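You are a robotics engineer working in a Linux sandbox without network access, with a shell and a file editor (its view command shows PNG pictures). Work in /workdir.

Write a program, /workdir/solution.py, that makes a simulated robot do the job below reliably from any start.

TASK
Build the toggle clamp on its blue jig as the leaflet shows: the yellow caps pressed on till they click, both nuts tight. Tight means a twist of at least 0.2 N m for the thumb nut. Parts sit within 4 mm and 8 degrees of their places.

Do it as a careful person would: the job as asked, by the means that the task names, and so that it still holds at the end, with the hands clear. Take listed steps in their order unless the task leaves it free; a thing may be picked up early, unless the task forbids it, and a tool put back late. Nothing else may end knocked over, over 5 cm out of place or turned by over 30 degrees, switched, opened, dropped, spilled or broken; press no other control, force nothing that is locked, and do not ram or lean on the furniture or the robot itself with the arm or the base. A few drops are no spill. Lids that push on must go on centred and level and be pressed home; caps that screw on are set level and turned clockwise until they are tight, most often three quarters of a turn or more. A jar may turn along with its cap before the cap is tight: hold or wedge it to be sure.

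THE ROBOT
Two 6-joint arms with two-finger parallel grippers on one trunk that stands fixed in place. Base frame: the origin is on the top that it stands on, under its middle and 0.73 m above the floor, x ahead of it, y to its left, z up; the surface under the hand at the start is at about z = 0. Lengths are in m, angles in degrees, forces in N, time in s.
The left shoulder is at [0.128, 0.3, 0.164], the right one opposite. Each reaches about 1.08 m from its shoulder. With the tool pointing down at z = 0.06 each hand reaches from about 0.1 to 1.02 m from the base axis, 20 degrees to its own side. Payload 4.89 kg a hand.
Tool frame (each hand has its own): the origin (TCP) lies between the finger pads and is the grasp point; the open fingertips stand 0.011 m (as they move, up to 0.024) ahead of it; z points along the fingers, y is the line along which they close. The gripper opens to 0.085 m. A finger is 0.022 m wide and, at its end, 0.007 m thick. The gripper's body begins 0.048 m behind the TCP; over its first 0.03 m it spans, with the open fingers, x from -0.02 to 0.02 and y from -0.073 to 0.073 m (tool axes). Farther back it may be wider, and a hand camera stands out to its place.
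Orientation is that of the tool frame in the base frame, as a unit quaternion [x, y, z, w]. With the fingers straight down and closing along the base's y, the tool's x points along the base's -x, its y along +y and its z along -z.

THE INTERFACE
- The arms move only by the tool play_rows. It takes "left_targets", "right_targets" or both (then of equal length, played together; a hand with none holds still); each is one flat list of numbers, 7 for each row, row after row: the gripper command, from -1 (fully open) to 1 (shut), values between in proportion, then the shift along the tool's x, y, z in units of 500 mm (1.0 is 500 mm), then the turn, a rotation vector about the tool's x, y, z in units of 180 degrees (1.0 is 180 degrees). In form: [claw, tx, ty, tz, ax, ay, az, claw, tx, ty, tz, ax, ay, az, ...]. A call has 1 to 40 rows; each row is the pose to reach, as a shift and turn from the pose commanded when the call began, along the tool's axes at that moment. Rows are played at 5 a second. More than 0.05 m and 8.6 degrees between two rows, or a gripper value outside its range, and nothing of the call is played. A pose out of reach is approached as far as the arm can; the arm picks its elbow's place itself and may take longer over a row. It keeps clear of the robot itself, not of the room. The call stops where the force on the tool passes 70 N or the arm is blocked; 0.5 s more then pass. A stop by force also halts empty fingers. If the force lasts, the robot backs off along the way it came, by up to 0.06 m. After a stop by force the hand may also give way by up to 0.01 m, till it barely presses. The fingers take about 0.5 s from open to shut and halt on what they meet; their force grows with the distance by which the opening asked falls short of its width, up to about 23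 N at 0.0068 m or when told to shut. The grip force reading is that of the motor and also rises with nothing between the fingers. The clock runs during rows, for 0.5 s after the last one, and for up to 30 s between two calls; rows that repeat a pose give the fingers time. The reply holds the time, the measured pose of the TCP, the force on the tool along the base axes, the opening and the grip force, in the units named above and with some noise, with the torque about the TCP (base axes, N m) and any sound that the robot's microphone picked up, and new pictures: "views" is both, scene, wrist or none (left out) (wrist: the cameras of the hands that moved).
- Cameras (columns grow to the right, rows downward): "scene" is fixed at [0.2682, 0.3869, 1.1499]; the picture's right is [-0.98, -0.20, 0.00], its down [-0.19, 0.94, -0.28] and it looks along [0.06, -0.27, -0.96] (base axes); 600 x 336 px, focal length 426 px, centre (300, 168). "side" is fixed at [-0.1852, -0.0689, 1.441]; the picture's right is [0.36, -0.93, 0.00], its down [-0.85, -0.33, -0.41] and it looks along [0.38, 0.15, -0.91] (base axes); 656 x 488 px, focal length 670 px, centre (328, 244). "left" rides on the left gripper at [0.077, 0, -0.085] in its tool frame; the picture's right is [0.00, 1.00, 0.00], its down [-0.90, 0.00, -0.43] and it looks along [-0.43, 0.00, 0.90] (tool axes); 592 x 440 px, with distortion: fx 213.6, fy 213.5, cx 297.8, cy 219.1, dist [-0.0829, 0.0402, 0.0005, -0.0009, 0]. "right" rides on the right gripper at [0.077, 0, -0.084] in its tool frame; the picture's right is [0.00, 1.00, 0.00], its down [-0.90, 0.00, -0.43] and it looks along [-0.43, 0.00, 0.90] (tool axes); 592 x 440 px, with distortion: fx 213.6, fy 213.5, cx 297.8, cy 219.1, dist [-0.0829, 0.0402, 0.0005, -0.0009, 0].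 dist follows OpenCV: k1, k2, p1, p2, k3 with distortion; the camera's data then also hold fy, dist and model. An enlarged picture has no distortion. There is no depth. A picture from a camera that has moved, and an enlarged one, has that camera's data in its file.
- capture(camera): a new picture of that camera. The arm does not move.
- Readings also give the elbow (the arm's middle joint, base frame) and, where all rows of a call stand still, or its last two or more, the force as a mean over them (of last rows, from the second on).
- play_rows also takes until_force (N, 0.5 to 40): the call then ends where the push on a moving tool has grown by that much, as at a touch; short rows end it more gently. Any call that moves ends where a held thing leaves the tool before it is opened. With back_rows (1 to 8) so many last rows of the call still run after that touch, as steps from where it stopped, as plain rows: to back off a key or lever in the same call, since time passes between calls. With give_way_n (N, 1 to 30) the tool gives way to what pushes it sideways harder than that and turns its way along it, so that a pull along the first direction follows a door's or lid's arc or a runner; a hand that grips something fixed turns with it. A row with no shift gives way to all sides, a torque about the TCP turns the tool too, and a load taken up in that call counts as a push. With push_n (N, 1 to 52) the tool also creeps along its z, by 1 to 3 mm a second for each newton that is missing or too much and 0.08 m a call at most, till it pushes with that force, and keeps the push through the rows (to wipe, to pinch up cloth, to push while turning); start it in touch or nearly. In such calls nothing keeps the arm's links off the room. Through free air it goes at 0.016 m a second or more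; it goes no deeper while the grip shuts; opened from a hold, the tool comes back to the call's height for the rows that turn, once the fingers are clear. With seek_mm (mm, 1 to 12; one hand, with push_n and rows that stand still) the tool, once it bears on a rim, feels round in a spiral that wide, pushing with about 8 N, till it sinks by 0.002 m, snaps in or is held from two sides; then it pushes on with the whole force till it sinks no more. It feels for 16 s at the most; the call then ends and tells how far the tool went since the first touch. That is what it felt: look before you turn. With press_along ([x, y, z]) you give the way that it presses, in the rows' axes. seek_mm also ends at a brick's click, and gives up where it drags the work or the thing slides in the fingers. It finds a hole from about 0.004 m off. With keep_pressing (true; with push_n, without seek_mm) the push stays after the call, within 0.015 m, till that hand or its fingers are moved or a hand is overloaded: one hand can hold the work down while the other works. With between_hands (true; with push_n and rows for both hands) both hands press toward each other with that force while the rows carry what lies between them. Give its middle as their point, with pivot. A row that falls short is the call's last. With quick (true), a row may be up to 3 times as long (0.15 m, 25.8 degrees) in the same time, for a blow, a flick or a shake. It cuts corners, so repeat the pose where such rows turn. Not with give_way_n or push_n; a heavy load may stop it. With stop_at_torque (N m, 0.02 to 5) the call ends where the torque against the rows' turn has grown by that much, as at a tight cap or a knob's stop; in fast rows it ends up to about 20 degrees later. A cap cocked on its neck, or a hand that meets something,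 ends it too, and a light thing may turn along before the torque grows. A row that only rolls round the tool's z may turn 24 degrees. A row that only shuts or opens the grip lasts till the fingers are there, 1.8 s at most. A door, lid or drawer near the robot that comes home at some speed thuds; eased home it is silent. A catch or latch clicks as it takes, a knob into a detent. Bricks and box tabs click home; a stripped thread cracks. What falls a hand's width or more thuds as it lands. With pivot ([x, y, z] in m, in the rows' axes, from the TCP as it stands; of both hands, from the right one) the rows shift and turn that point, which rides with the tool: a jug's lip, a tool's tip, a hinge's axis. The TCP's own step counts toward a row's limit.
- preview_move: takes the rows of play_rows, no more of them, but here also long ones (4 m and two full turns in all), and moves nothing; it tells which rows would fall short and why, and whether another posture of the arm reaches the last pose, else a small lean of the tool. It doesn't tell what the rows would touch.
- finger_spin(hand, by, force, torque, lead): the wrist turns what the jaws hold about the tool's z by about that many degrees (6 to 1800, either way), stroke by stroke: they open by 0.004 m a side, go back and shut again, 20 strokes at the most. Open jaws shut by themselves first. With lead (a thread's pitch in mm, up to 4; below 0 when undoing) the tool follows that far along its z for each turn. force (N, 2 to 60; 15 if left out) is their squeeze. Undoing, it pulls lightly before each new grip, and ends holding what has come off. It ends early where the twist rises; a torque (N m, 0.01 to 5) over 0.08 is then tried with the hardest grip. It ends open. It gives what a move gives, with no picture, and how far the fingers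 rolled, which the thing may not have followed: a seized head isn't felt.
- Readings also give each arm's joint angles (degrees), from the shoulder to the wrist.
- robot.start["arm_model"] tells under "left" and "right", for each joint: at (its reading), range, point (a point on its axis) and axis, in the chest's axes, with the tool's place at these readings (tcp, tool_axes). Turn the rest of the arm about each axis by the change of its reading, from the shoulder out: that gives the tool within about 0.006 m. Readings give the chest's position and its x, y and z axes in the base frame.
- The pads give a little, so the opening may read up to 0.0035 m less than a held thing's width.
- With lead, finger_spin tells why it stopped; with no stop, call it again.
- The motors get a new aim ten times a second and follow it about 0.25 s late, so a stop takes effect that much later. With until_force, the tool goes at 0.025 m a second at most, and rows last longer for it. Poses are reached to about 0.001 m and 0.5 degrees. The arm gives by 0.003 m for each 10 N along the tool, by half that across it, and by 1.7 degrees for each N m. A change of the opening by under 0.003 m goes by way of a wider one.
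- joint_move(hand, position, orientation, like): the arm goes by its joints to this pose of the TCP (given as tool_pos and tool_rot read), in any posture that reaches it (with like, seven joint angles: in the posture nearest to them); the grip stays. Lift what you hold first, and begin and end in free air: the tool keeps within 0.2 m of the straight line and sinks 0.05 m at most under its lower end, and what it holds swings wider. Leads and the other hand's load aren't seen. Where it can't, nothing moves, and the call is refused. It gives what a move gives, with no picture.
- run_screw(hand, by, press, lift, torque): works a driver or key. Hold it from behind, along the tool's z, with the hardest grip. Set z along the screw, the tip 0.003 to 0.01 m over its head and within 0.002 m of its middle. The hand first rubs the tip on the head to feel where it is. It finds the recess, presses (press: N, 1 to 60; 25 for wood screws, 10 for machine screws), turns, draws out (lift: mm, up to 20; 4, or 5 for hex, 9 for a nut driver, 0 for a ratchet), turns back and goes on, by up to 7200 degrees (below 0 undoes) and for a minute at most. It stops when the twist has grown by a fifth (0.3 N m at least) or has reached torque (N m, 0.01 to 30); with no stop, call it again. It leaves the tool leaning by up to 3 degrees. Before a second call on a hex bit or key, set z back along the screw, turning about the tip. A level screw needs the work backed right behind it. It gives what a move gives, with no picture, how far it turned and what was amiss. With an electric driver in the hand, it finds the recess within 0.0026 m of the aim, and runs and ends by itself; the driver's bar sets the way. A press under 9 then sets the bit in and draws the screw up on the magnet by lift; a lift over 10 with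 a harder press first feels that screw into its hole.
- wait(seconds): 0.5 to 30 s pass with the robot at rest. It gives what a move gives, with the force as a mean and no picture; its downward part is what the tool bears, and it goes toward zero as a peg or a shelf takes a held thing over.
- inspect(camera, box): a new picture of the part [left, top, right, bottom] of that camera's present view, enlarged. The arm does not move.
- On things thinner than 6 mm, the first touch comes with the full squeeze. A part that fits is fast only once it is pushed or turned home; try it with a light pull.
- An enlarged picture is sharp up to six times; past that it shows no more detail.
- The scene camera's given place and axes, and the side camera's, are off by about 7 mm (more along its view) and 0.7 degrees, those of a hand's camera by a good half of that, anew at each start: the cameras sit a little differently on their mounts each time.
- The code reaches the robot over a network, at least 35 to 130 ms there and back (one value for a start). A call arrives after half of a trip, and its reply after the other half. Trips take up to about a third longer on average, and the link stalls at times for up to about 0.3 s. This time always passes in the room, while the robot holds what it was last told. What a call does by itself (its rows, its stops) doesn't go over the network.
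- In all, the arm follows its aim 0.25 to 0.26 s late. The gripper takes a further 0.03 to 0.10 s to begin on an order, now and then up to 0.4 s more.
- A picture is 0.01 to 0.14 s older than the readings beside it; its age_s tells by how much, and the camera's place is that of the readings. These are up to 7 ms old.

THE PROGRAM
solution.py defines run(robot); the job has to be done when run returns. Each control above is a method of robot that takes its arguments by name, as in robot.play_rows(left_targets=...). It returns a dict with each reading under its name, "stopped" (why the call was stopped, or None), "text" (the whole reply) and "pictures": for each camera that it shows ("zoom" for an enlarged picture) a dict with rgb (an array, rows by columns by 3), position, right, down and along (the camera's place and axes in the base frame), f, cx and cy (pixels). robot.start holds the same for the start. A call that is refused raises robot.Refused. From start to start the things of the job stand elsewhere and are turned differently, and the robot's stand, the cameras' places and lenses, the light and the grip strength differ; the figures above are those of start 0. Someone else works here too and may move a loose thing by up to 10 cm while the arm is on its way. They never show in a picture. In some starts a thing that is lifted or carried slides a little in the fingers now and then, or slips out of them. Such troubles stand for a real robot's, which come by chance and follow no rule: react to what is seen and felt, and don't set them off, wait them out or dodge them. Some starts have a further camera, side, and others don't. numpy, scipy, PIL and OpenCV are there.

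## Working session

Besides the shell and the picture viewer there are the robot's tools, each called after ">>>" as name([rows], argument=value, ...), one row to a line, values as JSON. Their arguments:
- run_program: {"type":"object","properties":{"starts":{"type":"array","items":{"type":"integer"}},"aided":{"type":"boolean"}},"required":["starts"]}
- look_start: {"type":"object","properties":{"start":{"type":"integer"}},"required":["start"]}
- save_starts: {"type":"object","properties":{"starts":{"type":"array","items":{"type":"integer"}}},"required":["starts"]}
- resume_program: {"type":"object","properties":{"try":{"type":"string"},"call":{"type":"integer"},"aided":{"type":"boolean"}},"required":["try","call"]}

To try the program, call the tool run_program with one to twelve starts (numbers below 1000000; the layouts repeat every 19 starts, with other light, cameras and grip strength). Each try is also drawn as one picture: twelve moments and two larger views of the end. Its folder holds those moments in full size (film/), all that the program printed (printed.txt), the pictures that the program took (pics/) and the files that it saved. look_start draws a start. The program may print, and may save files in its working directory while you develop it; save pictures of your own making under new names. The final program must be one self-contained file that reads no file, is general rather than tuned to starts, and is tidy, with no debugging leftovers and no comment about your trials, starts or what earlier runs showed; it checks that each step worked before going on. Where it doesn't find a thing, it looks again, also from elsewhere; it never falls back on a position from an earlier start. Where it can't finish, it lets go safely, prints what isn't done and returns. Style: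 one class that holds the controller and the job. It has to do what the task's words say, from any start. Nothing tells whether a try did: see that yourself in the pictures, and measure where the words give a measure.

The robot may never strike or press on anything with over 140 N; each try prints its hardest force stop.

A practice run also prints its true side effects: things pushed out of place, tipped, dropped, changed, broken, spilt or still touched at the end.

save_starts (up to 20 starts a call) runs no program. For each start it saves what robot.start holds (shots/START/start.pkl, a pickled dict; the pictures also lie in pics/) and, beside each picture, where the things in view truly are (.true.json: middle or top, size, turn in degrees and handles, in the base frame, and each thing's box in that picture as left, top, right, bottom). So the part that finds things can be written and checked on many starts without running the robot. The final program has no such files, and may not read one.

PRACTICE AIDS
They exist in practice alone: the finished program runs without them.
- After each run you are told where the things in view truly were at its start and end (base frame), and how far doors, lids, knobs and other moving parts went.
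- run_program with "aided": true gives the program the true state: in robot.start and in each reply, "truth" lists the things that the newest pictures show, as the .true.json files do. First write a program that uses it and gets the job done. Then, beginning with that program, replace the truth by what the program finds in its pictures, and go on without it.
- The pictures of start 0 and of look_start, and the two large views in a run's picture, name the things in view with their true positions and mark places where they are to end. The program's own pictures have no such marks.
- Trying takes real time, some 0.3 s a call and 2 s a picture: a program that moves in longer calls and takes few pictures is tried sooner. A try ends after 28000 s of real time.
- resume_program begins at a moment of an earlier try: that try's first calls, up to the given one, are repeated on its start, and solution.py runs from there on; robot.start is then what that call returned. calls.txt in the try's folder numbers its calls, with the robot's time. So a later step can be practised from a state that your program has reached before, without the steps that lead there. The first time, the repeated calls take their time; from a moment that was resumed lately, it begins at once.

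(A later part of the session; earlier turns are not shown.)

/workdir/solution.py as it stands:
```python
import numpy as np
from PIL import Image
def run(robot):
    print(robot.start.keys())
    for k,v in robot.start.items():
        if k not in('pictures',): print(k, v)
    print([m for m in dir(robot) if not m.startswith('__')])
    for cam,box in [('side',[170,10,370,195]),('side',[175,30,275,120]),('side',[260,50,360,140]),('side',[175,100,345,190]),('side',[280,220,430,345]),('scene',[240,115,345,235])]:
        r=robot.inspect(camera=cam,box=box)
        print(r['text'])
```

View /workdir/tmp/m0.png

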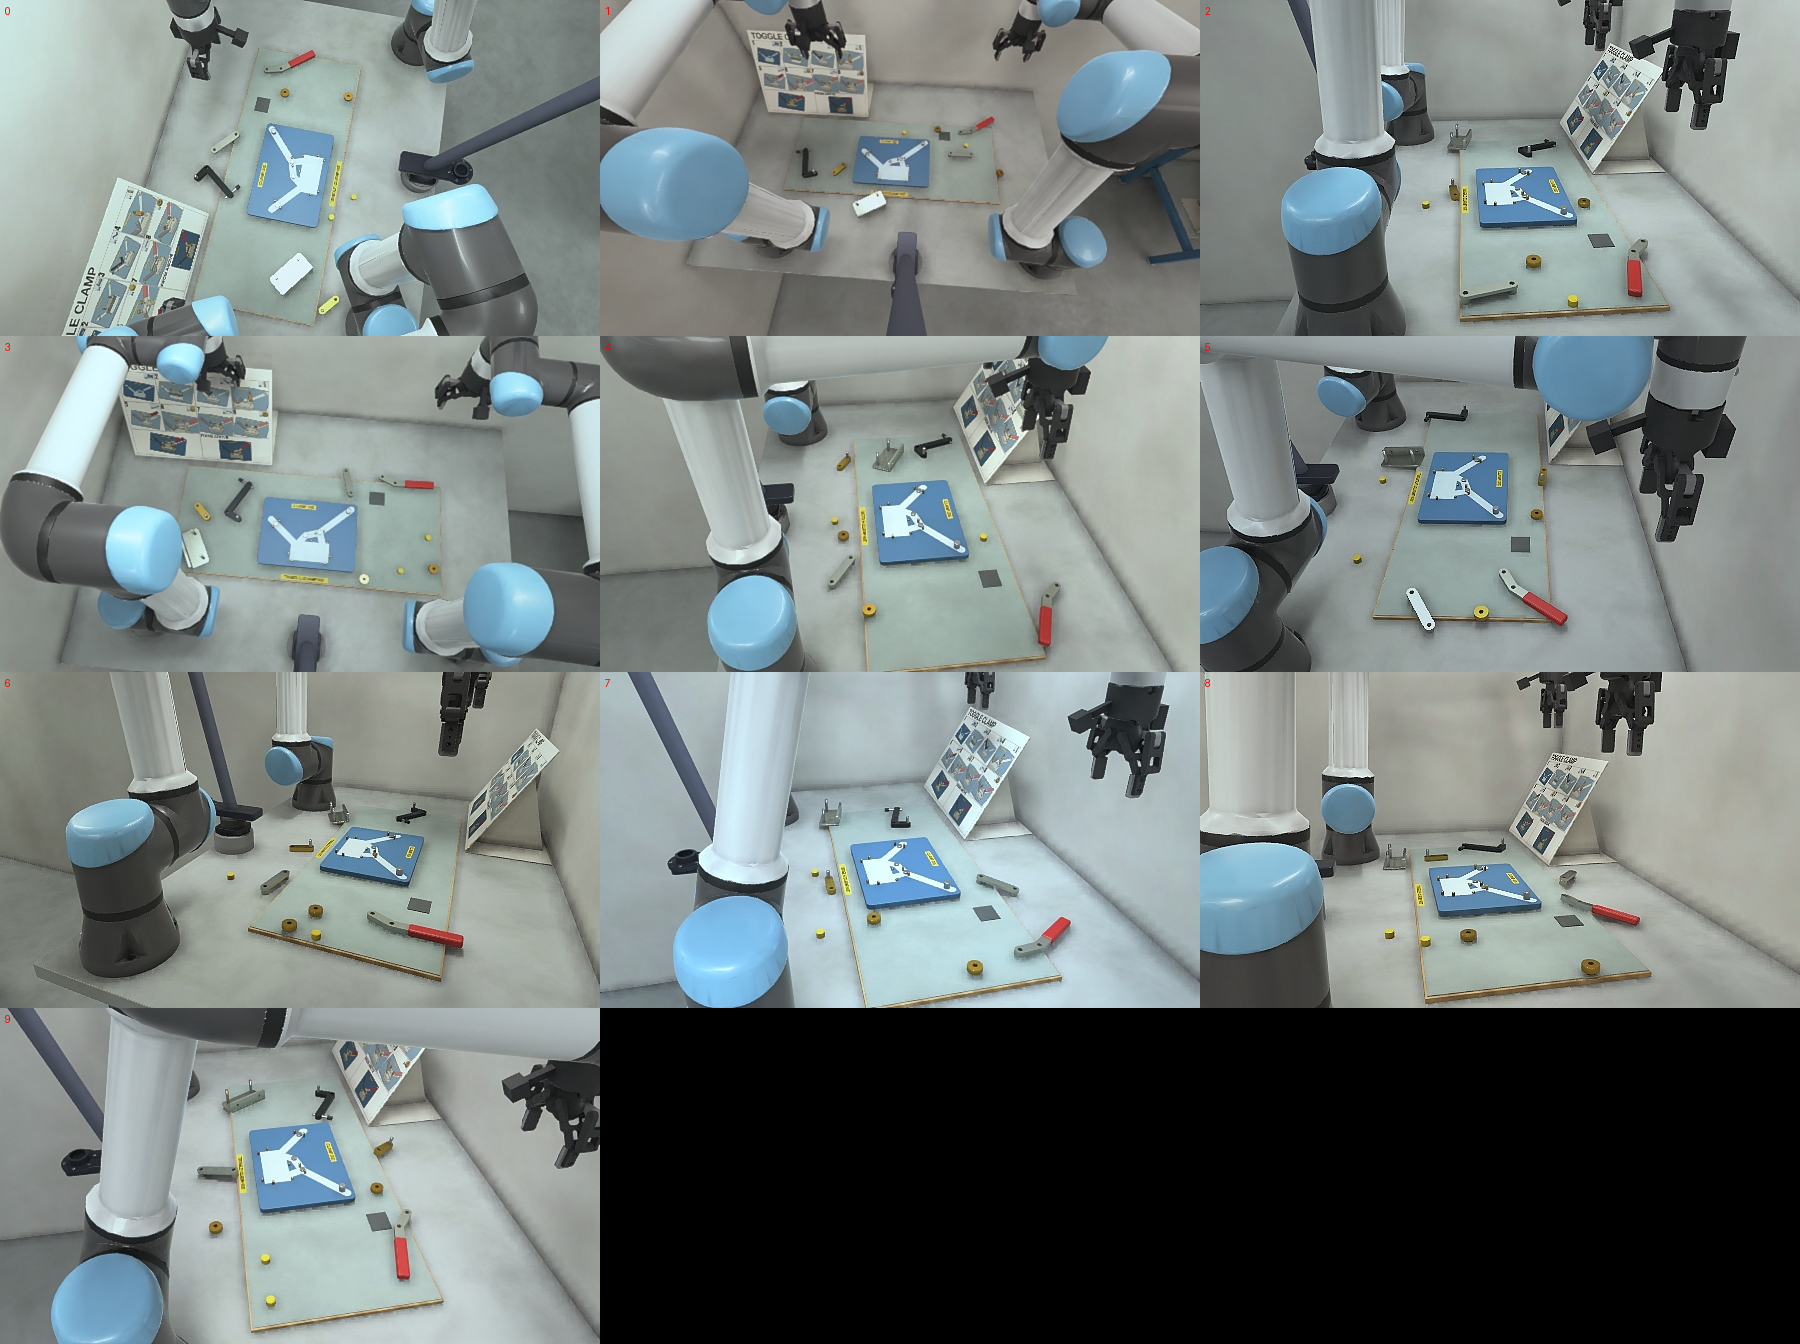

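```bash
cd /workdir; for n in "clamp foot" "clamp arm" "short link" "clamp handle" "cover strap" "pivot cap" "thumb nut" "clamp jig" "leaflet" "kit board"; do echo "== $n"; awk -v n="$n" '/^---/{s=$2} index($0,n){print s, $0}' tmp/all.txt | sed -E 's/ +(clamp|short|cover|pivot|thumb|toggle)[a-z ]+//; s/\] \[[^]]*\]/]/' | paste - - ; done
```

```text
== clamp foot
0[0.297, 0.333, 0.032] -127.0 0 [0.01, 0.055]	1[0.179, 0.134, 0.028] -60.0 7 [0.0, 0.057]
2[0.213, 0.332, 0.032] 79.0 0 [0.01, 0.055]	3[0.231, 0.335, 0.032] -152.0 0 [0.01, 0.055]
4[0.306, 0.233, 0.032] 63.0 0 [0.01, 0.055]	5[0.169, 0.188, 0.028] 173.0 6 [0.0, 0.056]
6[0.179, 0.306, 0.028] 114.0 8 [0.0, 0.056]	7[0.223, 0.361, 0.032] 79.0 0 [0.01, 0.055]
8[0.176, 0.338, 0.022] 87.0 0 [0.0, 0.045]	9[0.25, 0.31, 0.032] 31.0 0 [0.01, 0.055]
10[0.202, 0.266, 0.032] 121.0 0 [0.01, 0.055]	11[0.184, 0.316, 0.029] 7.0 7 [0.0, 0.058]
12[0.286, 0.189, 0.032] -51.0 0 [0.01, 0.055]	13[0.236, 0.469, 0.029] 2.0 14 [0.0, 0.057]
14[0.267, 0.305, 0.032] 88.0 0 [0.01, 0.055]	15[0.233, 0.364, 0.03] 6.0 14 [0.0, 0.059]
16[0.215, 0.349, 0.032] 13.0 0 [0.01, 0.055]	17[0.292, 0.246, 0.032] 0.0 0 [0.01, 0.055]
18[0.227, 0.316, 0.032] 116.0 0 [0.01, 0.055]	19[0.297, 0.333, 0.032] -127.0 0 [0.01, 0.055]
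== clamp arm
0[0.548, 0.133, 0.023] 4.0 7 [0.0, 0.047]	1[0.321, 0.387, 0.025] -128.0 0 [0.01, 0.041]
2[0.434, 0.263, 0.025] -116.0 0 [0.01, 0.041]	3[0.386, 0.23, 0.025] -168.0 0 [0.01, 0.041]
4[0.443, 0.284, 0.025] -121.0 0 [0.01, 0.041]	5[0.258, 0.415, 0.025] 30.0 0 [0.01, 0.041]
6[0.387, 0.391, 0.025] 97.0 0 [0.01, 0.041]	7[0.405, 0.314, 0.025] -66.0 0 [0.01, 0.041]
8[0.416, 0.397, 0.025] 6.0 0 [0.01, 0.041]	9[0.456, 0.245, 0.025] 100.0 0 [0.01, 0.041]
10[0.414, 0.263, 0.025] 117.0 0 [0.01, 0.041]	11[0.428, 0.338, 0.025] 53.0 0 [0.01, 0.041]
12[0.417, 0.209, 0.025] -87.0 0 [0.01, 0.041]	13[0.43, 0.341, 0.025] -171.0 0 [0.01, 0.041]
14[0.435, 0.216, 0.025] -1.0 0 [0.01, 0.041]	15[0.3, 0.225, 0.025] -8.0 0 [0.01, 0.041]
16[0.424, 0.347, 0.025] -96.0 0 [0.01, 0.041]	17[0.533, -0.015, 0.025] 116.0 0 [0.01, 0.041]
18[0.365, 0.204, 0.025] -60.0 0 [0.01, 0.041]	19[0.548, 0.133, 0.023] 4.0 7 [0.0, 0.047]
== short link
0[0.186, 0.391, 0.015] -58.0 0 [0.0, 0.031]	1[0.303, 0.26, 0.025] -148.0 0 [0.01, 0.041]
2[0.2, 0.013, 0.015] -10.0 0 [0.0, 0.031]	3[0.337, 0.33, 0.025] 119.0 0 [0.01, 0.041]
4[0.182, 0.235, 0.015] -47.0 0 [0.0, 0.031]	5[0.533, 0.11, 0.025] 154.0 0 [0.01, 0.041]
6[0.168, 0.047, 0.015] -86.0 0 [0.0, 0.031]	7[0.191, 0.007, 0.015] -14.0 0 [0.0, 0.031]
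8[0.281, 0.318, 0.025] 75.0 0 [0.01, 0.041]	9[0.557, 0.047, 0.02] -72.0 12 [-0.001, 0.042]
10[0.151, -0.022, 0.023] 64.0 15 [-0.001, 0.046]	11[0.183, 0.124, 0.009] 88.0 90 [-0.015, 0.033]
12[0.18, 0.177, 0.015] 51.0 0 [0.0, 0.031]	13[0.182, 0.323, 0.015] 113.0 0 [0.0, 0.031]
14[0.179, 0.236, 0.015] 151.0 0 [0.0, 0.031]	15[0.521, 0.039, 0.025] 96.0 0 [0.01, 0.041]
16[0.334, 0.361, 0.023] -6.0 15 [0.0, 0.046]	17[0.17, -0.019, 0.015] -122.0 0 [0.0, 0.031]
18[0.164, 0.029, 0.015] -118.0 0 [0.0, 0.031]	19[0.186, 0.391, 0.015] -58.0 0 [0.0, 0.031]
== clamp handle
0[0.425, -0.276, 0.017] 178.0 0 [0.01, 0.024]	1[0.533, -0.25, 0.017] -95.0 0 [0.01, 0.024]
2[0.517, -0.317, 0.017] -150.0 0 [0.01, 0.024]	3[0.489, -0.26, 0.017] -130.0 0 [0.01, 0.024]
4[0.572, -0.322, 0.012] -155.0 8 [-0.008, 0.031]	5[0.5, -0.263, 0.017] -80.0 0 [0.01, 0.024]
6[0.481, -0.211, 0.017] -42.0 0 [0.01, 0.024]	7[0.55, -0.263, 0.014] -6.0 5 [0.0, 0.027]
8[0.554, -0.086, 0.013] -87.0 11 [-0.009, 0.034]	9[0.507, -0.239, 0.017] -147.0 0 [0.01, 0.024]
10[0.501, 0.047, 0.014] -47.0 5 [-0.001, 0.028]	11[0.455, -0.258, 0.018] 15.0 3 [0.008, 0.029]
12[0.519, -0.428, 0.017] 41.0 0 [0.01, 0.024]	13[0.57, -0.181, 0.007] -143.0 0 [0.0, 0.014]
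14[0.465, -0.376, 0.017] 68.0 0 [0.01, 0.024]	15[0.383, -0.282, 0.017] -165.0 0 [0.01, 0.024]
16[0.481, -0.382, 0.017] 139.0 0 [0.01, 0.024]	17[0.505, -0.303, 0.017] 103.0 0 [0.01, 0.024]
18[0.481, -0.294, 0.017] -90.0 0 [0.01, 0.024]	19[0.425, -0.276, 0.017] 178.0 0 [0.01, 0.024]
== cover strap
0[0.553, 0.015, 0.014] -134.0 8 [-0.001, 0.029]	1[0.393, -0.18, 0.018] -90.0 0 [0.01, 0.027]
2[0.259, -0.367, 0.018] -166.0 0 [0.01, 0.027]	3[0.468, -0.085, 0.014] 14.0 8 [0.0, 0.029]
4[0.172, -0.168, 0.008] 57.0 0 [0.0, 0.017]	5[0.299, -0.299, 0.014] -57.0 8 [0.0, 0.029]
6[0.186, -0.143, 0.008] 82.0 0 [0.0, 0.017]	7[0.537, -0.088, 0.014] 140.0 8 [0.0, 0.029]
8[0.561, 0.102, 0.013] 54.0 10 [-0.001, 0.028]	9[0.175, 0.026, 0.014] 161.0 7 [-0.001, 0.028]
10[0.391, -0.306, 0.018] 164.0 0 [0.01, 0.027]	11[0.257, -0.339, 0.018] -40.0 0 [0.01, 0.027]
12[0.319, -0.406, 0.018] -59.0 0 [0.01, 0.027]	13[0.515, 0.079, 0.014] 29.0 8 [0.0, 0.029]
14[0.54, -0.007, 0.014] -155.0 8 [0.0, 0.029]	15[0.177, -0.251, 0.008] 50.0 0 [0.0, 0.017]
16[0.293, -0.395, 0.014] -139.0 8 [-0.001, 0.029]	17[0.175, -0.208, 0.008] 89.0 0 [0.0, 0.017]
18[0.237, -0.409, 0.014] -76.0 8 [0.0, 0.029]	19[0.553, 0.015, 0.014] -134.0 8 [-0.001, 0.029]
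== pivot cap
0[0.169, 0.097, 0.006] 34.0 0 [0.0, 0.013]	0[0.22, 0.167, 0.016] -20.0 0 [0.01, 0.023]
1[0.437, -0.203, 0.016] -7.0 0 [0.01, 0.023]	1[0.48, 0.035, 0.016] -38.0 0 [0.01, 0.023]
2[0.14, -0.043, 0.006] 70.0 0 [0.0, 0.013]	2[0.385, -0.395, 0.016] 61.0 0 [0.01, 0.023]
3[0.22, -0.243, 0.016] 60.0 0 [0.01, 0.023]	3[0.322, -0.32, 0.016] -23.0 0 [0.01, 0.023]
4[0.157, -0.002, 0.006] 16.0 0 [0.0, 0.013]	4[0.493, -0.107, 0.016] 8.0 0 [0.01, 0.023]
5[0.137, 0.104, 0.006] 22.0 0 [0.0, 0.013]	5[0.147, -0.167, 0.006] 24.0 0 [0.0, 0.013]
6[0.083, -0.152, 0.006] -111.0 0 [0.0, 0.013]	6[0.333, -0.294, 0.016] -6.0 0 [0.01, 0.023]
7[0.159, -0.158, 0.006] -25.0 0 [0.0, 0.013]	7[0.162, 0.067, 0.006] -120.0 0 [0.0, 0.013]
8[0.167, -0.1, 0.006] 61.0 0 [0.0, 0.013]	8[0.223, -0.162, 0.016] -73.0 0 [0.01, 0.023]
9[0.25, -0.317, 0.016] 157.0 0 [0.01, 0.023]	9[0.251, -0.23, 0.016] 83.0 0 [0.01, 0.023]
10[0.249, -0.369, 0.006] 84.0 0 [0.0, 0.013]	10[0.386, -0.206, 0.016] 92.0 0 [0.01, 0.023]
11[0.181, -0.007, 0.006] 165.0 0 [0.0, 0.013]	11[0.532, -0.06, 0.016] 126.0 0 [0.01, 0.023]
12[0.155, -0.135, 0.006] 28.0 0 [0.0, 0.013]	12[0.195, -0.37, 0.008] 91.0 90 [-0.001, 0.017]
13[0.273, -0.251, 0.016] 86.0 0 [0.01, 0.023]	13[0.334, -0.285, 0.016] -104.0 0 [0.01, 0.023]
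14[0.219, -0.151, 0.016] -117.0 0 [0.01, 0.023]	14[0.303, -0.325, 0.016] -175.0 0 [0.01, 0.023]
15[0.215, -0.007, 0.016] 1.0 0 [0.01, 0.023]	15[0.544, -0.104, 0.008] -92.0 88 [-0.004, 0.019]
16[0.082, -0.175, 0.006] 66.0 0 [0.0, 0.013]	16[0.579, -0.057, 0.006] 44.0 0 [0.0, 0.013]
17[0.244, -0.197, 0.016] 61.0 0 [0.01, 0.023]	17[0.506, -0.147, 0.016] 128.0 0 [0.01, 0.023]
18[0.23, -0.209, 0.016] 23.0 0 [0.01, 0.023]	18[0.288, -0.279, 0.016] -140.0 0 [0.01, 0.023]
19[0.169, 0.097, 0.006] 34.0 0 [0.0, 0.013]	19[0.22, 0.167, 0.016] -20.0 0 [0.01, 0.023]
== thumb nut
0[0.235, -0.194, 0.017] -79.0 0 [0.01, 0.024]	0[0.42, -0.169, 0.017] 70.0 0 [0.01, 0.024]
1[0.331, -0.32, 0.009] -109.0 21 [-0.003, 0.022]	1[0.501, -0.094, 0.018] -91.0 9 [0.009, 0.027]
2[0.34, -0.291, 0.017] -80.0 0 [0.01, 0.024]	2[0.48, -0.084, 0.017] 171.0 0 [0.01, 0.024]
3[0.187, -0.143, 0.017] 156.0 0 [0.01, 0.024]	3[0.233, -0.333, 0.017] -104.0 0 [0.01, 0.024]
4[0.177, -0.059, 0.007] 17.0 0 [0.0, 0.014]	4[0.224, -0.282, 0.017] 101.0 0 [0.01, 0.024]
5[0.408, -0.306, 0.017] 87.0 0 [0.01, 0.024]	5[0.514, -0.036, 0.017] 128.0 0 [0.01, 0.024]
6[0.283, -0.29, 0.017] -138.0 0 [0.01, 0.024]	6[0.308, -0.229, 0.017] 104.0 0 [0.01, 0.024]
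7[0.26, -0.152, 0.017] 13.0 0 [0.01, 0.024]	7[0.397, -0.32, 0.017] 0.0 0 [0.01, 0.024]
8[0.292, -0.16, 0.017] -43.0 0 [0.01, 0.024]	8[0.445, -0.296, 0.017] 2.0 0 [0.01, 0.024]
9[0.165, -0.132, 0.007] 127.0 0 [0.0, 0.014]	9[0.498, -0.089, 0.017] 69.0 0 [0.01, 0.024]
10[0.222, -0.326, 0.017] -80.0 0 [0.01, 0.024]	10[0.399, -0.148, 0.017] -88.0 0 [0.01, 0.024]
11[0.205, -0.223, 0.012] -144.0 49 [-0.006, 0.029]	11[0.496, -0.117, 0.017] -70.0 0 [0.01, 0.024]
12[0.199, -0.311, 0.007] 175.0 0 [0.0, 0.014]	12[0.372, -0.282, 0.017] -60.0 0 [0.01, 0.024]
13[0.199, -0.067, 0.007] 29.0 0 [0.0, 0.014]	13[0.48, -0.045, 0.017] -150.0 0 [0.01, 0.024]
14[0.189, -0.262, 0.007] -53.0 0 [0.0, 0.014]	14[0.197, -0.351, 0.007] 129.0 0 [0.0, 0.014]
15[0.229, -0.369, 0.017] -1.0 0 [0.01, 0.024]	15[0.337, -0.378, 0.017] 96.0 0 [0.01, 0.024]
16[0.184, -0.262, 0.007] -54.0 0 [0.0, 0.014]	16[0.203, -0.336, 0.009] 38.0 21 [-0.003, 0.022]
17[0.187, -0.365, 0.007] 3.0 0 [0.0, 0.014]	17[0.319, -0.27, 0.017] 159.0 0 [0.01, 0.024]
18[0.186, -0.166, 0.007] -15.0 0 [0.0, 0.014]	18[0.237, -0.283, 0.017] -54.0 0 [0.01, 0.024]
19[0.235, -0.194, 0.017] -79.0 0 [0.01, 0.024]	19[0.42, -0.169, 0.017] 70.0 0 [0.01, 0.024]
== clamp jig
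0[0.35, 0.07, 0.025] -90.0 0 [0.01, 0.04]	1[0.35, 0.07, 0.025] -90.0 0 [0.01, 0.04]
2[0.35, -0.03, 0.025] -90.0 0 [0.01, 0.04]	4[0.35, -0.03, 0.025] -90.0 0 [0.01, 0.04]
5[0.35, 0.07, 0.025] -90.0 0 [0.01, 0.04]	6[0.351, 0.07, 0.025] -90.0 0 [0.01, 0.04]
8[0.35, 0.07, 0.025] -90.0 0 [0.01, 0.04]	9[0.35, 0.02, 0.025] -90.0 0 [0.01, 0.04]
10[0.3, 0.02, 0.025] -90.0 0 [0.01, 0.04]	11[0.351, -0.03, 0.025] -90.0 0 [0.01, 0.04]
12[0.351, -0.08, 0.025] -90.0 0 [0.01, 0.04]	13[0.35, 0.07, 0.025] -90.0 0 [0.01, 0.04]
14[0.351, -0.03, 0.025] -90.0 0 [0.01, 0.04]	15[0.351, -0.03, 0.025] -90.0 0 [0.01, 0.04]
16[0.35, -0.03, 0.025] -90.0 0 [0.01, 0.04]	17[0.351, -0.03, 0.025] -90.0 0 [0.01, 0.04]
18[0.351, -0.03, 0.025] -90.0 0 [0.01, 0.04]	19[0.35, 0.07, 0.025] -90.0 0 [0.01, 0.04]
== leaflet
0[0.649, 0.43, 0.133] -91.0 0 [0.0, 0.265]	1[0.648, 0.398, 0.133] -90.0 0 [0.0, 0.265]
2[0.645, 0.31, 0.133] -90.0 0 [0.0, 0.265]	3[0.6, 0.359, 0.133] -89.0 0 [0.0, 0.265]
4[0.645, 0.31, 0.133] -90.0 0 [0.0, 0.265]	5[0.651, 0.394, 0.133] -91.0 0 [0.0, 0.265]
6[0.645, 0.41, 0.133] -90.0 0 [0.0, 0.265]	7[0.65, 0.363, 0.133] -91.0 0 [0.0, 0.265]
8[0.652, 0.443, 0.133] -90.0 0 [0.0, 0.265]	9[0.645, 0.36, 0.133] -90.0 0 [0.0, 0.265]
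10[0.595, 0.36, 0.133] -90.0 0 [0.0, 0.265]	11[0.647, 0.259, 0.133] -90.0 0 [0.0, 0.265]
13[0.645, 0.41, 0.133] -90.0 0 [0.0, 0.265]	14[0.645, 0.31, 0.133] -90.0 0 [0.0, 0.265]
15[0.645, 0.31, 0.133] -90.0 0 [0.0, 0.265]	16[0.645, 0.31, 0.133] -90.0 0 [0.0, 0.265]
17[0.645, 0.31, 0.133] -90.0 0 [0.0, 0.265]	18[0.645, 0.31, 0.133] -90.0 0 [0.0, 0.265]
19[0.649, 0.43, 0.133] -91.0 0 [0.0, 0.265]	
== kit board
0[0.373, 0.07, 0.006] -90.0 0 [0.0, 0.012]	1[0.373, 0.07, 0.006] -90.0 0 [0.0, 0.012]
2[0.373, -0.03, 0.006] -90.0 0 [0.0, 0.012]	4[0.373, -0.03, 0.006] -90.0 0 [0.0, 0.012]
5[0.373, 0.07, 0.006] -90.0 0 [0.0, 0.012]	6[0.373, 0.07, 0.006] -90.0 0 [0.0, 0.012]
8[0.373, 0.07, 0.006] -90.0 0 [0.0, 0.012]	9[0.373, 0.02, 0.006] -90.0 0 [0.0, 0.012]
10[0.323, 0.02, 0.006] -90.0 0 [0.0, 0.012]	11[0.373, -0.03, 0.006] -90.0 0 [0.0, 0.012]
12[0.373, -0.08, 0.006] -90.0 0 [0.0, 0.012]	13[0.373, 0.07, 0.006] -90.0 0 [0.0, 0.012]
14[0.373, -0.03, 0.006] -90.0 0 [0.0, 0.012]	15[0.373, -0.03, 0.006] -90.0 0 [0.0, 0.012]
16[0.373, -0.03, 0.006] -90.0 0 [0.0, 0.012]	17[0.373, -0.03, 0.006] -90.0 0 [0.0, 0.012]
18[0.373, -0.03, 0.006] -90.0 0 [0.0, 0.012]	19[0.373, 0.07, 0.006] -90.0 0 [0.0, 0.012]
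```

View /workdir/tmp/m1.png

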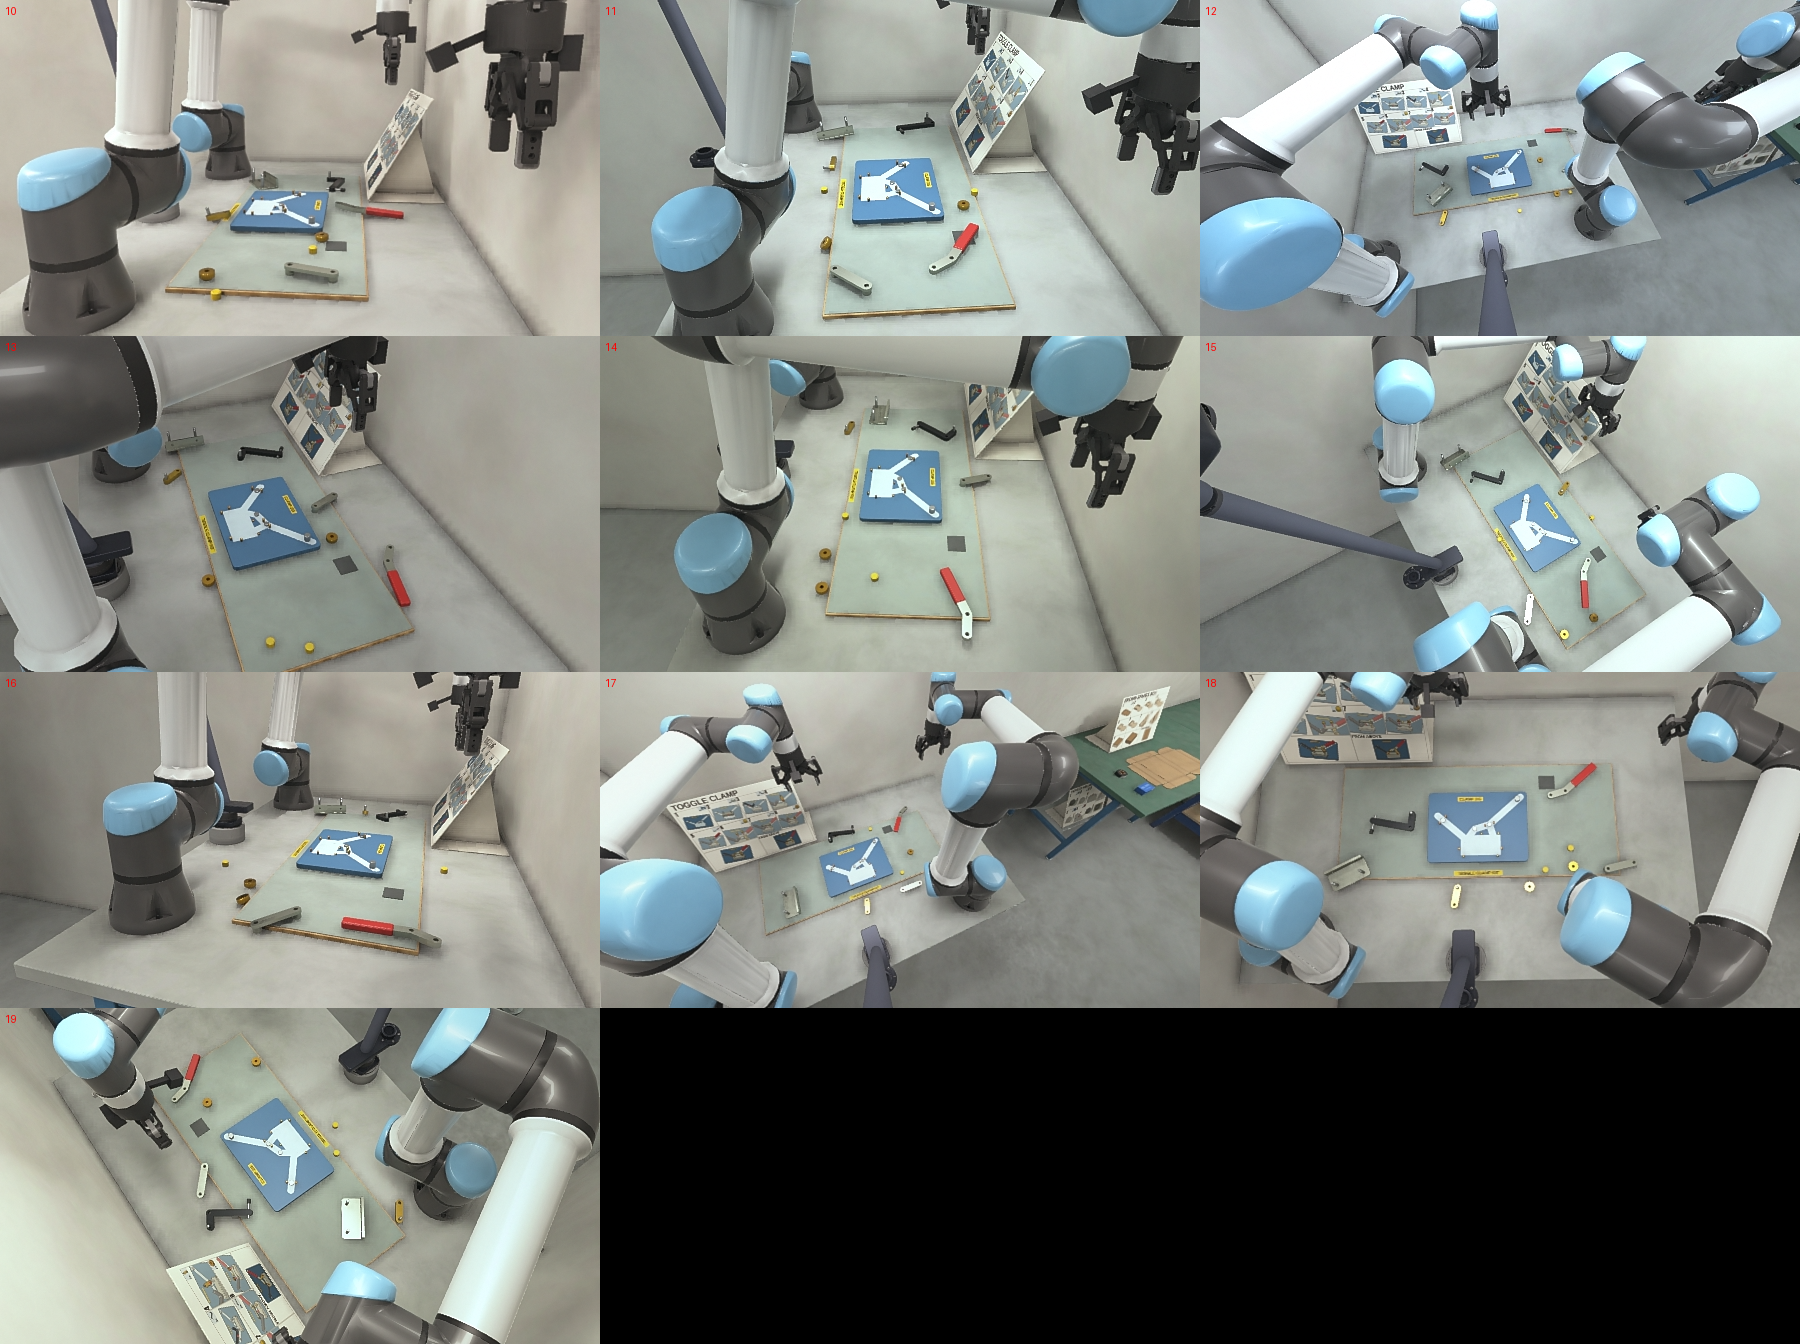

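```bash
cd /workdir; cat runs/002_start0/pics/002_zoom.json; echo; mkdir -p dev; cat > dev/base.py <<'E'
import numpy as np, pickle, time
from scipy.spatial.transform import Rotation as Rot
DOWN = Rot.from_quat([0,1,0,0]).as_matrix()
def Rz(a): return Rot.from_euler('z',a,degrees=True).as_matrix()
def Ry(a): return Rot.from_euler('y',a,degrees=True).as_matrix()
def Rx(a): return Rot.from_euler('x',a,degrees=True).as_matrix()
CAM=np.array([0.077,0,-0.085])
class B:
    def __init__(s,robot):
        s.r=robot; s.last=robot.start; s.grip={'left':-1,'right':-1}; s.shots=[]
    def pose(s,h):
        return np.array(s.last[h+'_tool_pos']), Rot.from_quat(s.last[h+'_tool_rot']).as_matrix()
    def call(s,name,**k):
        r=getattr(s.r,name)(**k)
        if 'left_tool_pos' in r: s.last=r
        if r.get('stopped'): print('STOPPED',name,r['stopped'])
        return r
    def move(s,h,p,R,step=0.04,astep=8,hold=1,**k):
        for _ in range(4):
            p0,R0=s.pose(h)
            d=R0.T@(np.array(p)-p0); w=Rot.from_matrix(R0.T@R).as_rotvec(degrees=True)
            n=int(max(1,np.ceil(np.linalg.norm(d)/step),np.ceil(np.linalg.norm(w)/astep)))
            rows=[]
            for i in list(range(1,min(n,38)+1))+[min(n,38)]*hold:
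                rows+=[s.grip[h],*(d*i/n/0.5),*(w*i/n/180)]
            r=s.call('play_rows',**{h+'_targets':[float(x) for x in rows]},**k)
            if n<=38: break
        return r
    def err(s,h,p,R):
        p0,R0=s.pose(h)
        return np.round((p0-p)*1000,2), np.round(Rot.from_matrix(R0@R.T).as_rotvec(degrees=True),2)
    def look(s,h,target,dist,R):
        along=R@np.array([-0.4305,0,0.9026])
        p=np.array(target)-along*dist-R@CAM
        r=s.move(h,p,R)
        print('look',h,s.err(h,p,R),s.last[h+'_joint angles'])
    def shot(s,h,tag,zoom=None,c=(298,219)):
        if zoom is None:
            r=s.call('capture',camera=h); pic=r['pictures'][h]
        else:
            w,hh=592/zoom/2,440/zoom/2
            r=s.call('inspect',camera=h,box=[c[0]-w,c[1]-hh,c[0]+w,c[1]+hh]); pic=r['pictures']['zoom']
        s.shots.append(dict(tag=tag,hand=h,pic=pic,pose=s.pose(h),truth=r.get('truth')))
        return r
    def save(s,n='shots.pkl'): pickle.dump(s.shots,open(n,'wb'))
E
cat dev/base.py > solution.py; cat >> solution.py <<'E'
def run(robot):
    b=B(robot)
    R=Ry(-25)@DOWN
    b.move('left',[0.40,0.45,0.33],DOWN)
    b.look('left',[0.62,0.43,0.13],0.27,R)
    r=b.shot('left','leaf'); print(r.keys(), r['text'], {k:v for k,v in r['pictures']['left'].items() if k!='rgb'})
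    for c in [(160,180),(300,180),(440,180)]:
        r=b.shot('left','leaf',3,c)
    print(r.keys(), r['text'], {k:v for k,v in r['pictures']['zoom'].items() if k!='rgb'})
    b.look('right',[0.35,0.07,0.025],0.25,DOWN)
    print(b.last['text'])
    b.shot('right','jig'); b.shot('right','jig',2.2)
    b.save()
E
```

```text
{"position": [-0.1852, -0.0689, 1.441], "right": [0.3626, -0.9319, 0.0], "down": [-0.8497, -0.3306, -0.4108], "along": [0.3828, 0.149, -0.9117], "f": 3635.0, "cx": 886.5, "cy": 1160.4, "age_s": 0.06}
```

>>> run_program(starts=[0])

```text
start 0: the program ran to its end; ended at 6 s after 9 calls; force stops 0; side effects: none; picture: runs/003_start0/film.png
truly, at the start (base frame, m): clamp foot middle [0.297, 0.333, 0.032], turned -127.0 degrees; clamp arm middle [0.548, 0.133, 0.023], turned 4.0 degrees; short link middle [0.186, 0.391, 0.015], turned -58.0 degrees; clamp handle middle [0.425, -0.276, 0.017], turned 178.0 degrees; cover strap middle [0.553, 0.015, 0.014], turned -134.0 degrees; pivot cap middle [0.22, 0.167, 0.016], turned -20.0 degrees; pivot cap middle [0.169, 0.097, 0.006], turned 34.0 degrees; thumb nut middle [0.235, -0.194, 0.017], turned -79.0 degrees; thumb nut middle [0.42, -0.169, 0.017], turned 70.0 degrees; toggle clamp leaflet middle [0.649, 0.43, 0.133], turned -91.0 degrees; clamp jig middle [0.35, 0.07, 0.025], turned -90.0 degrees; toggle clamp kit board middle [0.373, 0.07, 0.006], turned -90.0 degrees
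truly, at the end (base frame, m): clamp foot middle [0.297, 0.333, 0.032], turned -127.0 degrees; clamp arm middle [0.548, 0.133, 0.023], turned 4.0 degrees; short link middle [0.186, 0.391, 0.015], turned -58.0 degrees; clamp handle middle [0.425, -0.276, 0.017], turned 178.0 degrees; cover strap middle [0.553, 0.015, 0.014], turned -134.0 degrees; pivot cap middle [0.22, 0.167, 0.016], turned -20.0 degrees; pivot cap middle [0.169, 0.097, 0.006], turned 34.0 degrees; thumb nut middle [0.235, -0.194, 0.017], turned -79.0 degrees; thumb nut middle [0.42, -0.169, 0.017], turned 70.0 degrees; clamp jig middle [0.35, 0.07, 0.025], turned -90.0 degrees; toggle clamp kit board middle [0.373, 0.07, 0.006], turned -90.0 degrees; toggle clamp leaflet middle [0.649, 0.43, 0.133], turned -91.0 degrees
look left (array([1.73, 1.1 , 1.25]), array([-0.14,  0.18,  0.09])) [-23.8, -17.9, 0.0, 127.1, 132.1, 80.2, -21.8]
dict_keys(['stopped', 'text', 'taken', 'pictures']) taken {'position': array([0.414 , 0.4303, 0.3028]), 'right': array([-4.0e-04,  1.0e+00, -1.7e-03]), 'down': array([0.6387, 0.0016, 0.7695]), 'along': array([ 7.695e-01, -7.000e-04, -6.387e-01]), 'f': 213.6, 'cx': 297.8, 'cy': 219.1, 'fy': 213.5, 'dist': array([-0.0829,  0.0402,  0.0005, -0.0009,  0.    ]), 'model': 'radial', 'age_s': 0.027}
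dict_keys(['stopped', 'text', '2.86 times; it has an f, cx and cy of its own', 'pictures']) 2.86 times; it has an f, cx and cy of its own {'position': array([0.414 , 0.4303, 0.3028]), 'right': array([-4.0e-04,  1.0e+00, -1.9e-03]), 'down': array([0.638 , 0.0018, 0.7701]), 'along': array([ 0.7701, -0.0009, -0.638 ]), 'f': 610.2, 'cx': -125.0, 'cy': 339.1, 'age_s': 0.046}
look right (array([-0.57,  1.2 , -1.05]), array([ 0.  , -0.11,  0.  ])) [48.3, 11.8, 0.0, 104.4, 116.3, 90.1, 48.3]
clock: 6.1
left_tool_pos: [0.519, 0.431, 0.2586]
left_tool_rot: [-0.001, 0.976, -0.001, 0.216]
left_contact_force: [1.0, -0.4, -0.8]
left_ft_torque: [-0.02, -0.01, 0.0]
left_gripper_width: 0.0853
left_finger_force: 0.1
left_joint angles: [-23.8, -17.9, 0.0, 127.2, 132.2, 80.1, -21.8]
left_elbow: [-0.0573, 0.3611, 0.5677]
right_tool_pos: [0.3188, 0.0712, 0.1646]
right_tool_rot: [0.0, 1.0, 0.0, 0.001]
right_contact_force: [0.0, -0.4, -0.5]
right_ft_torque: [0.0, 0.0, -0.01]
right_gripper_width: 0.0851
right_finger_force: 0.1
right_joint angles: [48.3, 11.8, 0.0, 104.4, 116.3, 90.1, 48.3]
right_elbow: [0.1085, -0.3488, 0.5772]
right joints allow a turn about the tool's z of: [120.0, -220.0]
chest position: [-0.0001, -0.0002, 0.1639]
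chest axes: [[1.0, 0.0, 0.0], [0.0, 1.0, 0.0], [0.0, 0.0, 1.0]]
```

```bash
cd /workdir; ls runs/003_start0 runs/003_start0/pics; cat > dev/mont.py <<'E'
import sys
from PIL import Image, ImageDraw
out=sys.argv[1]; n=int(sys.argv[2]); fs=sys.argv[3:]
ims=[Image.open(f).convert('RGB') for f in fs]
w=max(i.width for i in ims); h=max(i.height for i in ims)
W=Image.new('RGB',(w*n,h*((len(ims)+n-1)//n)))
for i,im in enumerate(ims):
    ImageDraw.Draw(im).text((3,3),fs[i].split('/')[-1],fill=(255,0,0))
    W.paste(im,((i%n)*w,(i//n)*h))
W.save(out)
E
python3 dev/mont.py tmp/a.png 3 runs/003_start0/pics/00[1-9]*.png
```

```text
runs/003_start0:
calls.txt
film
film.png
pics
printed.txt
shots.pkl
solution.py

runs/003_start0/pics:
000_left.json
000_left.png
000_right.json
000_right.png
000_scene.json
000_scene.png
000_side.json
000_side.png
003_left.json
003_left.png
004_zoom.json
004_zoom.png
005_zoom.json
005_zoom.png
006_zoom.json
006_zoom.png
009_right.json
009_right.png
010_zoom.json
010_zoom.png
```

View /workdir/tmp/a.png

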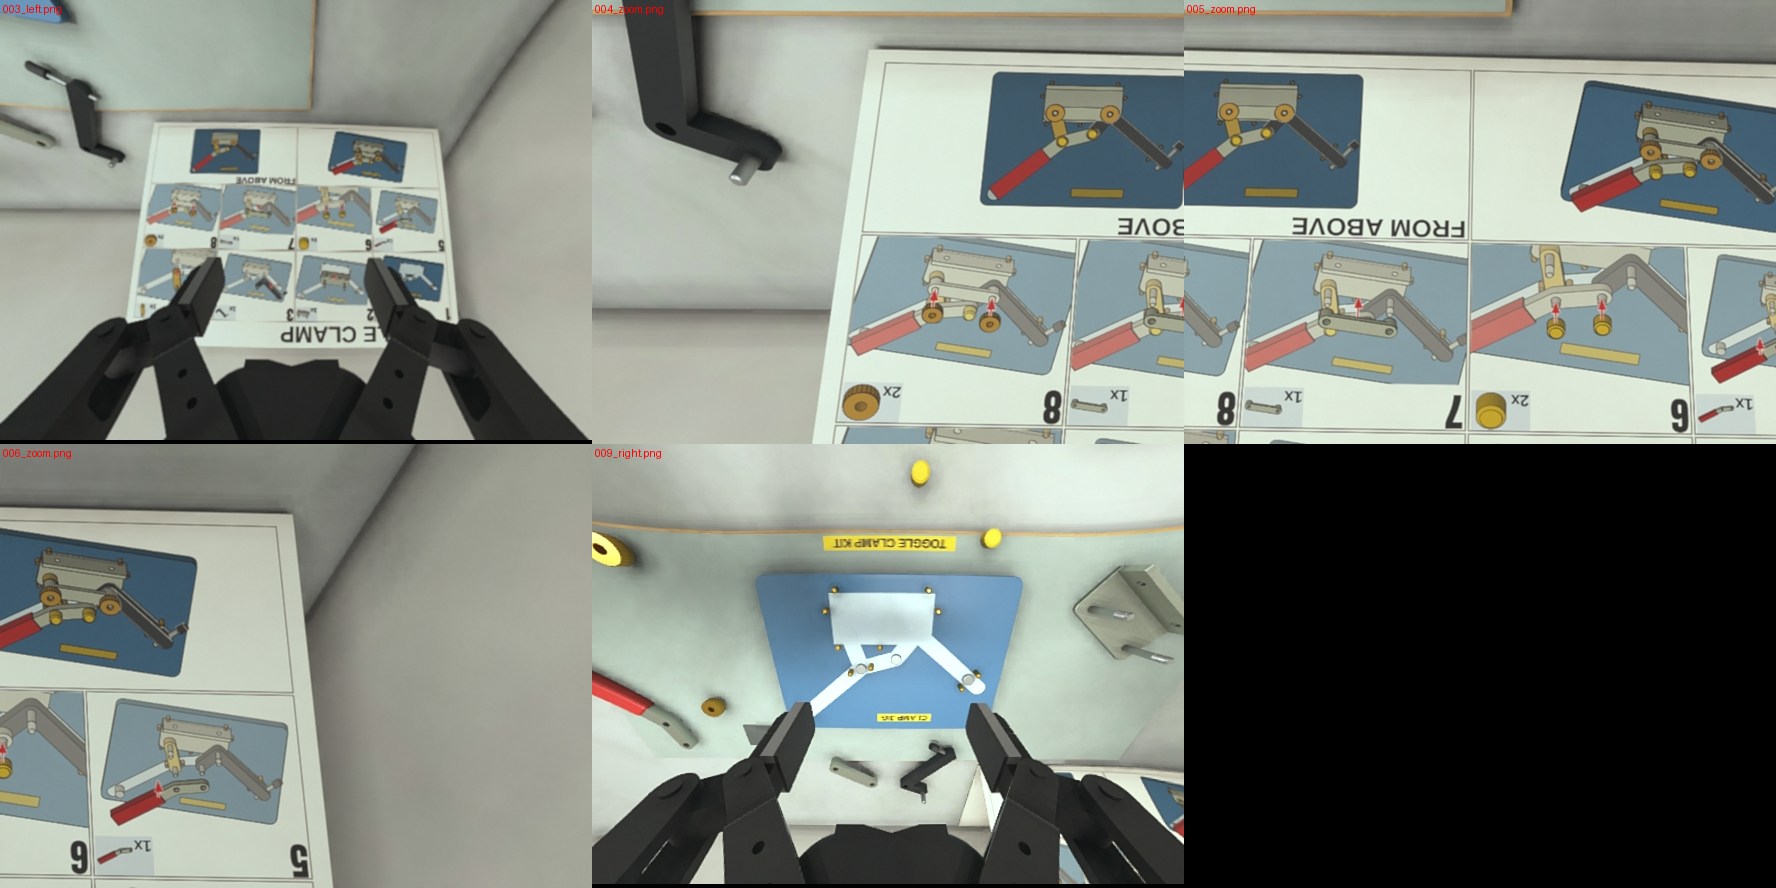

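```bash
cd /workdir; cat dev/base.py > solution.py; cat >> solution.py <<'E'
def run(robot):
    b=B(robot)
    R=Ry(-25)@DOWN
    b.move('left',[0.40,0.40,0.36],DOWN)
    for tz,tx,cy in [(0.10,0.60,0),(0.18,0.655,1)]:
      for y in [0.50,0.30]:
        b.look('left',[tx,y,tz],0.22,R)
        b.shot('left','leaf')
        for c in [(245,205),(350,205)]:
            b.shot('left','leaf',4.5,c)
    b.move('left',[0.40,0.40,0.36],DOWN)
    def orbit(h,tag,t,d,z,yaws,tilts=(0,)):
        for yaw in yaws:
          for tl in tilts:
            b.look(h,t,d,Rz(yaw)@Ry(tl)@DOWN)
            b.call('wait',seconds=0.5)
            b.shot(h,tag,z)
    orbit('left','link',[0.303,0.26,0.022],0.19,5,[-90,0,90])
    orbit('left','arm',[0.321,0.387,0.022],0.19,3,[-90,0,90])
    b.move('left',[0.35,0.45,0.30],DOWN)
    orbit('right','strap',[0.393,-0.18,0.02],0.19,4.5,[-90,0,90])
    orbit('right','handle',[0.533,-0.25,0.02],0.19,3,[90,0,-90])
    orbit('right','cap',[0.437,-0.203,0.018],0.16,6,[0])
    orbit('right','nut',[0.501,-0.094,0.018],0.16,6,[0,90])
    orbit('right','jig',[0.35,0.07,0.025],0.22,2,[90,0,-90])
    b.save()
E
```

```text
(no output)
```

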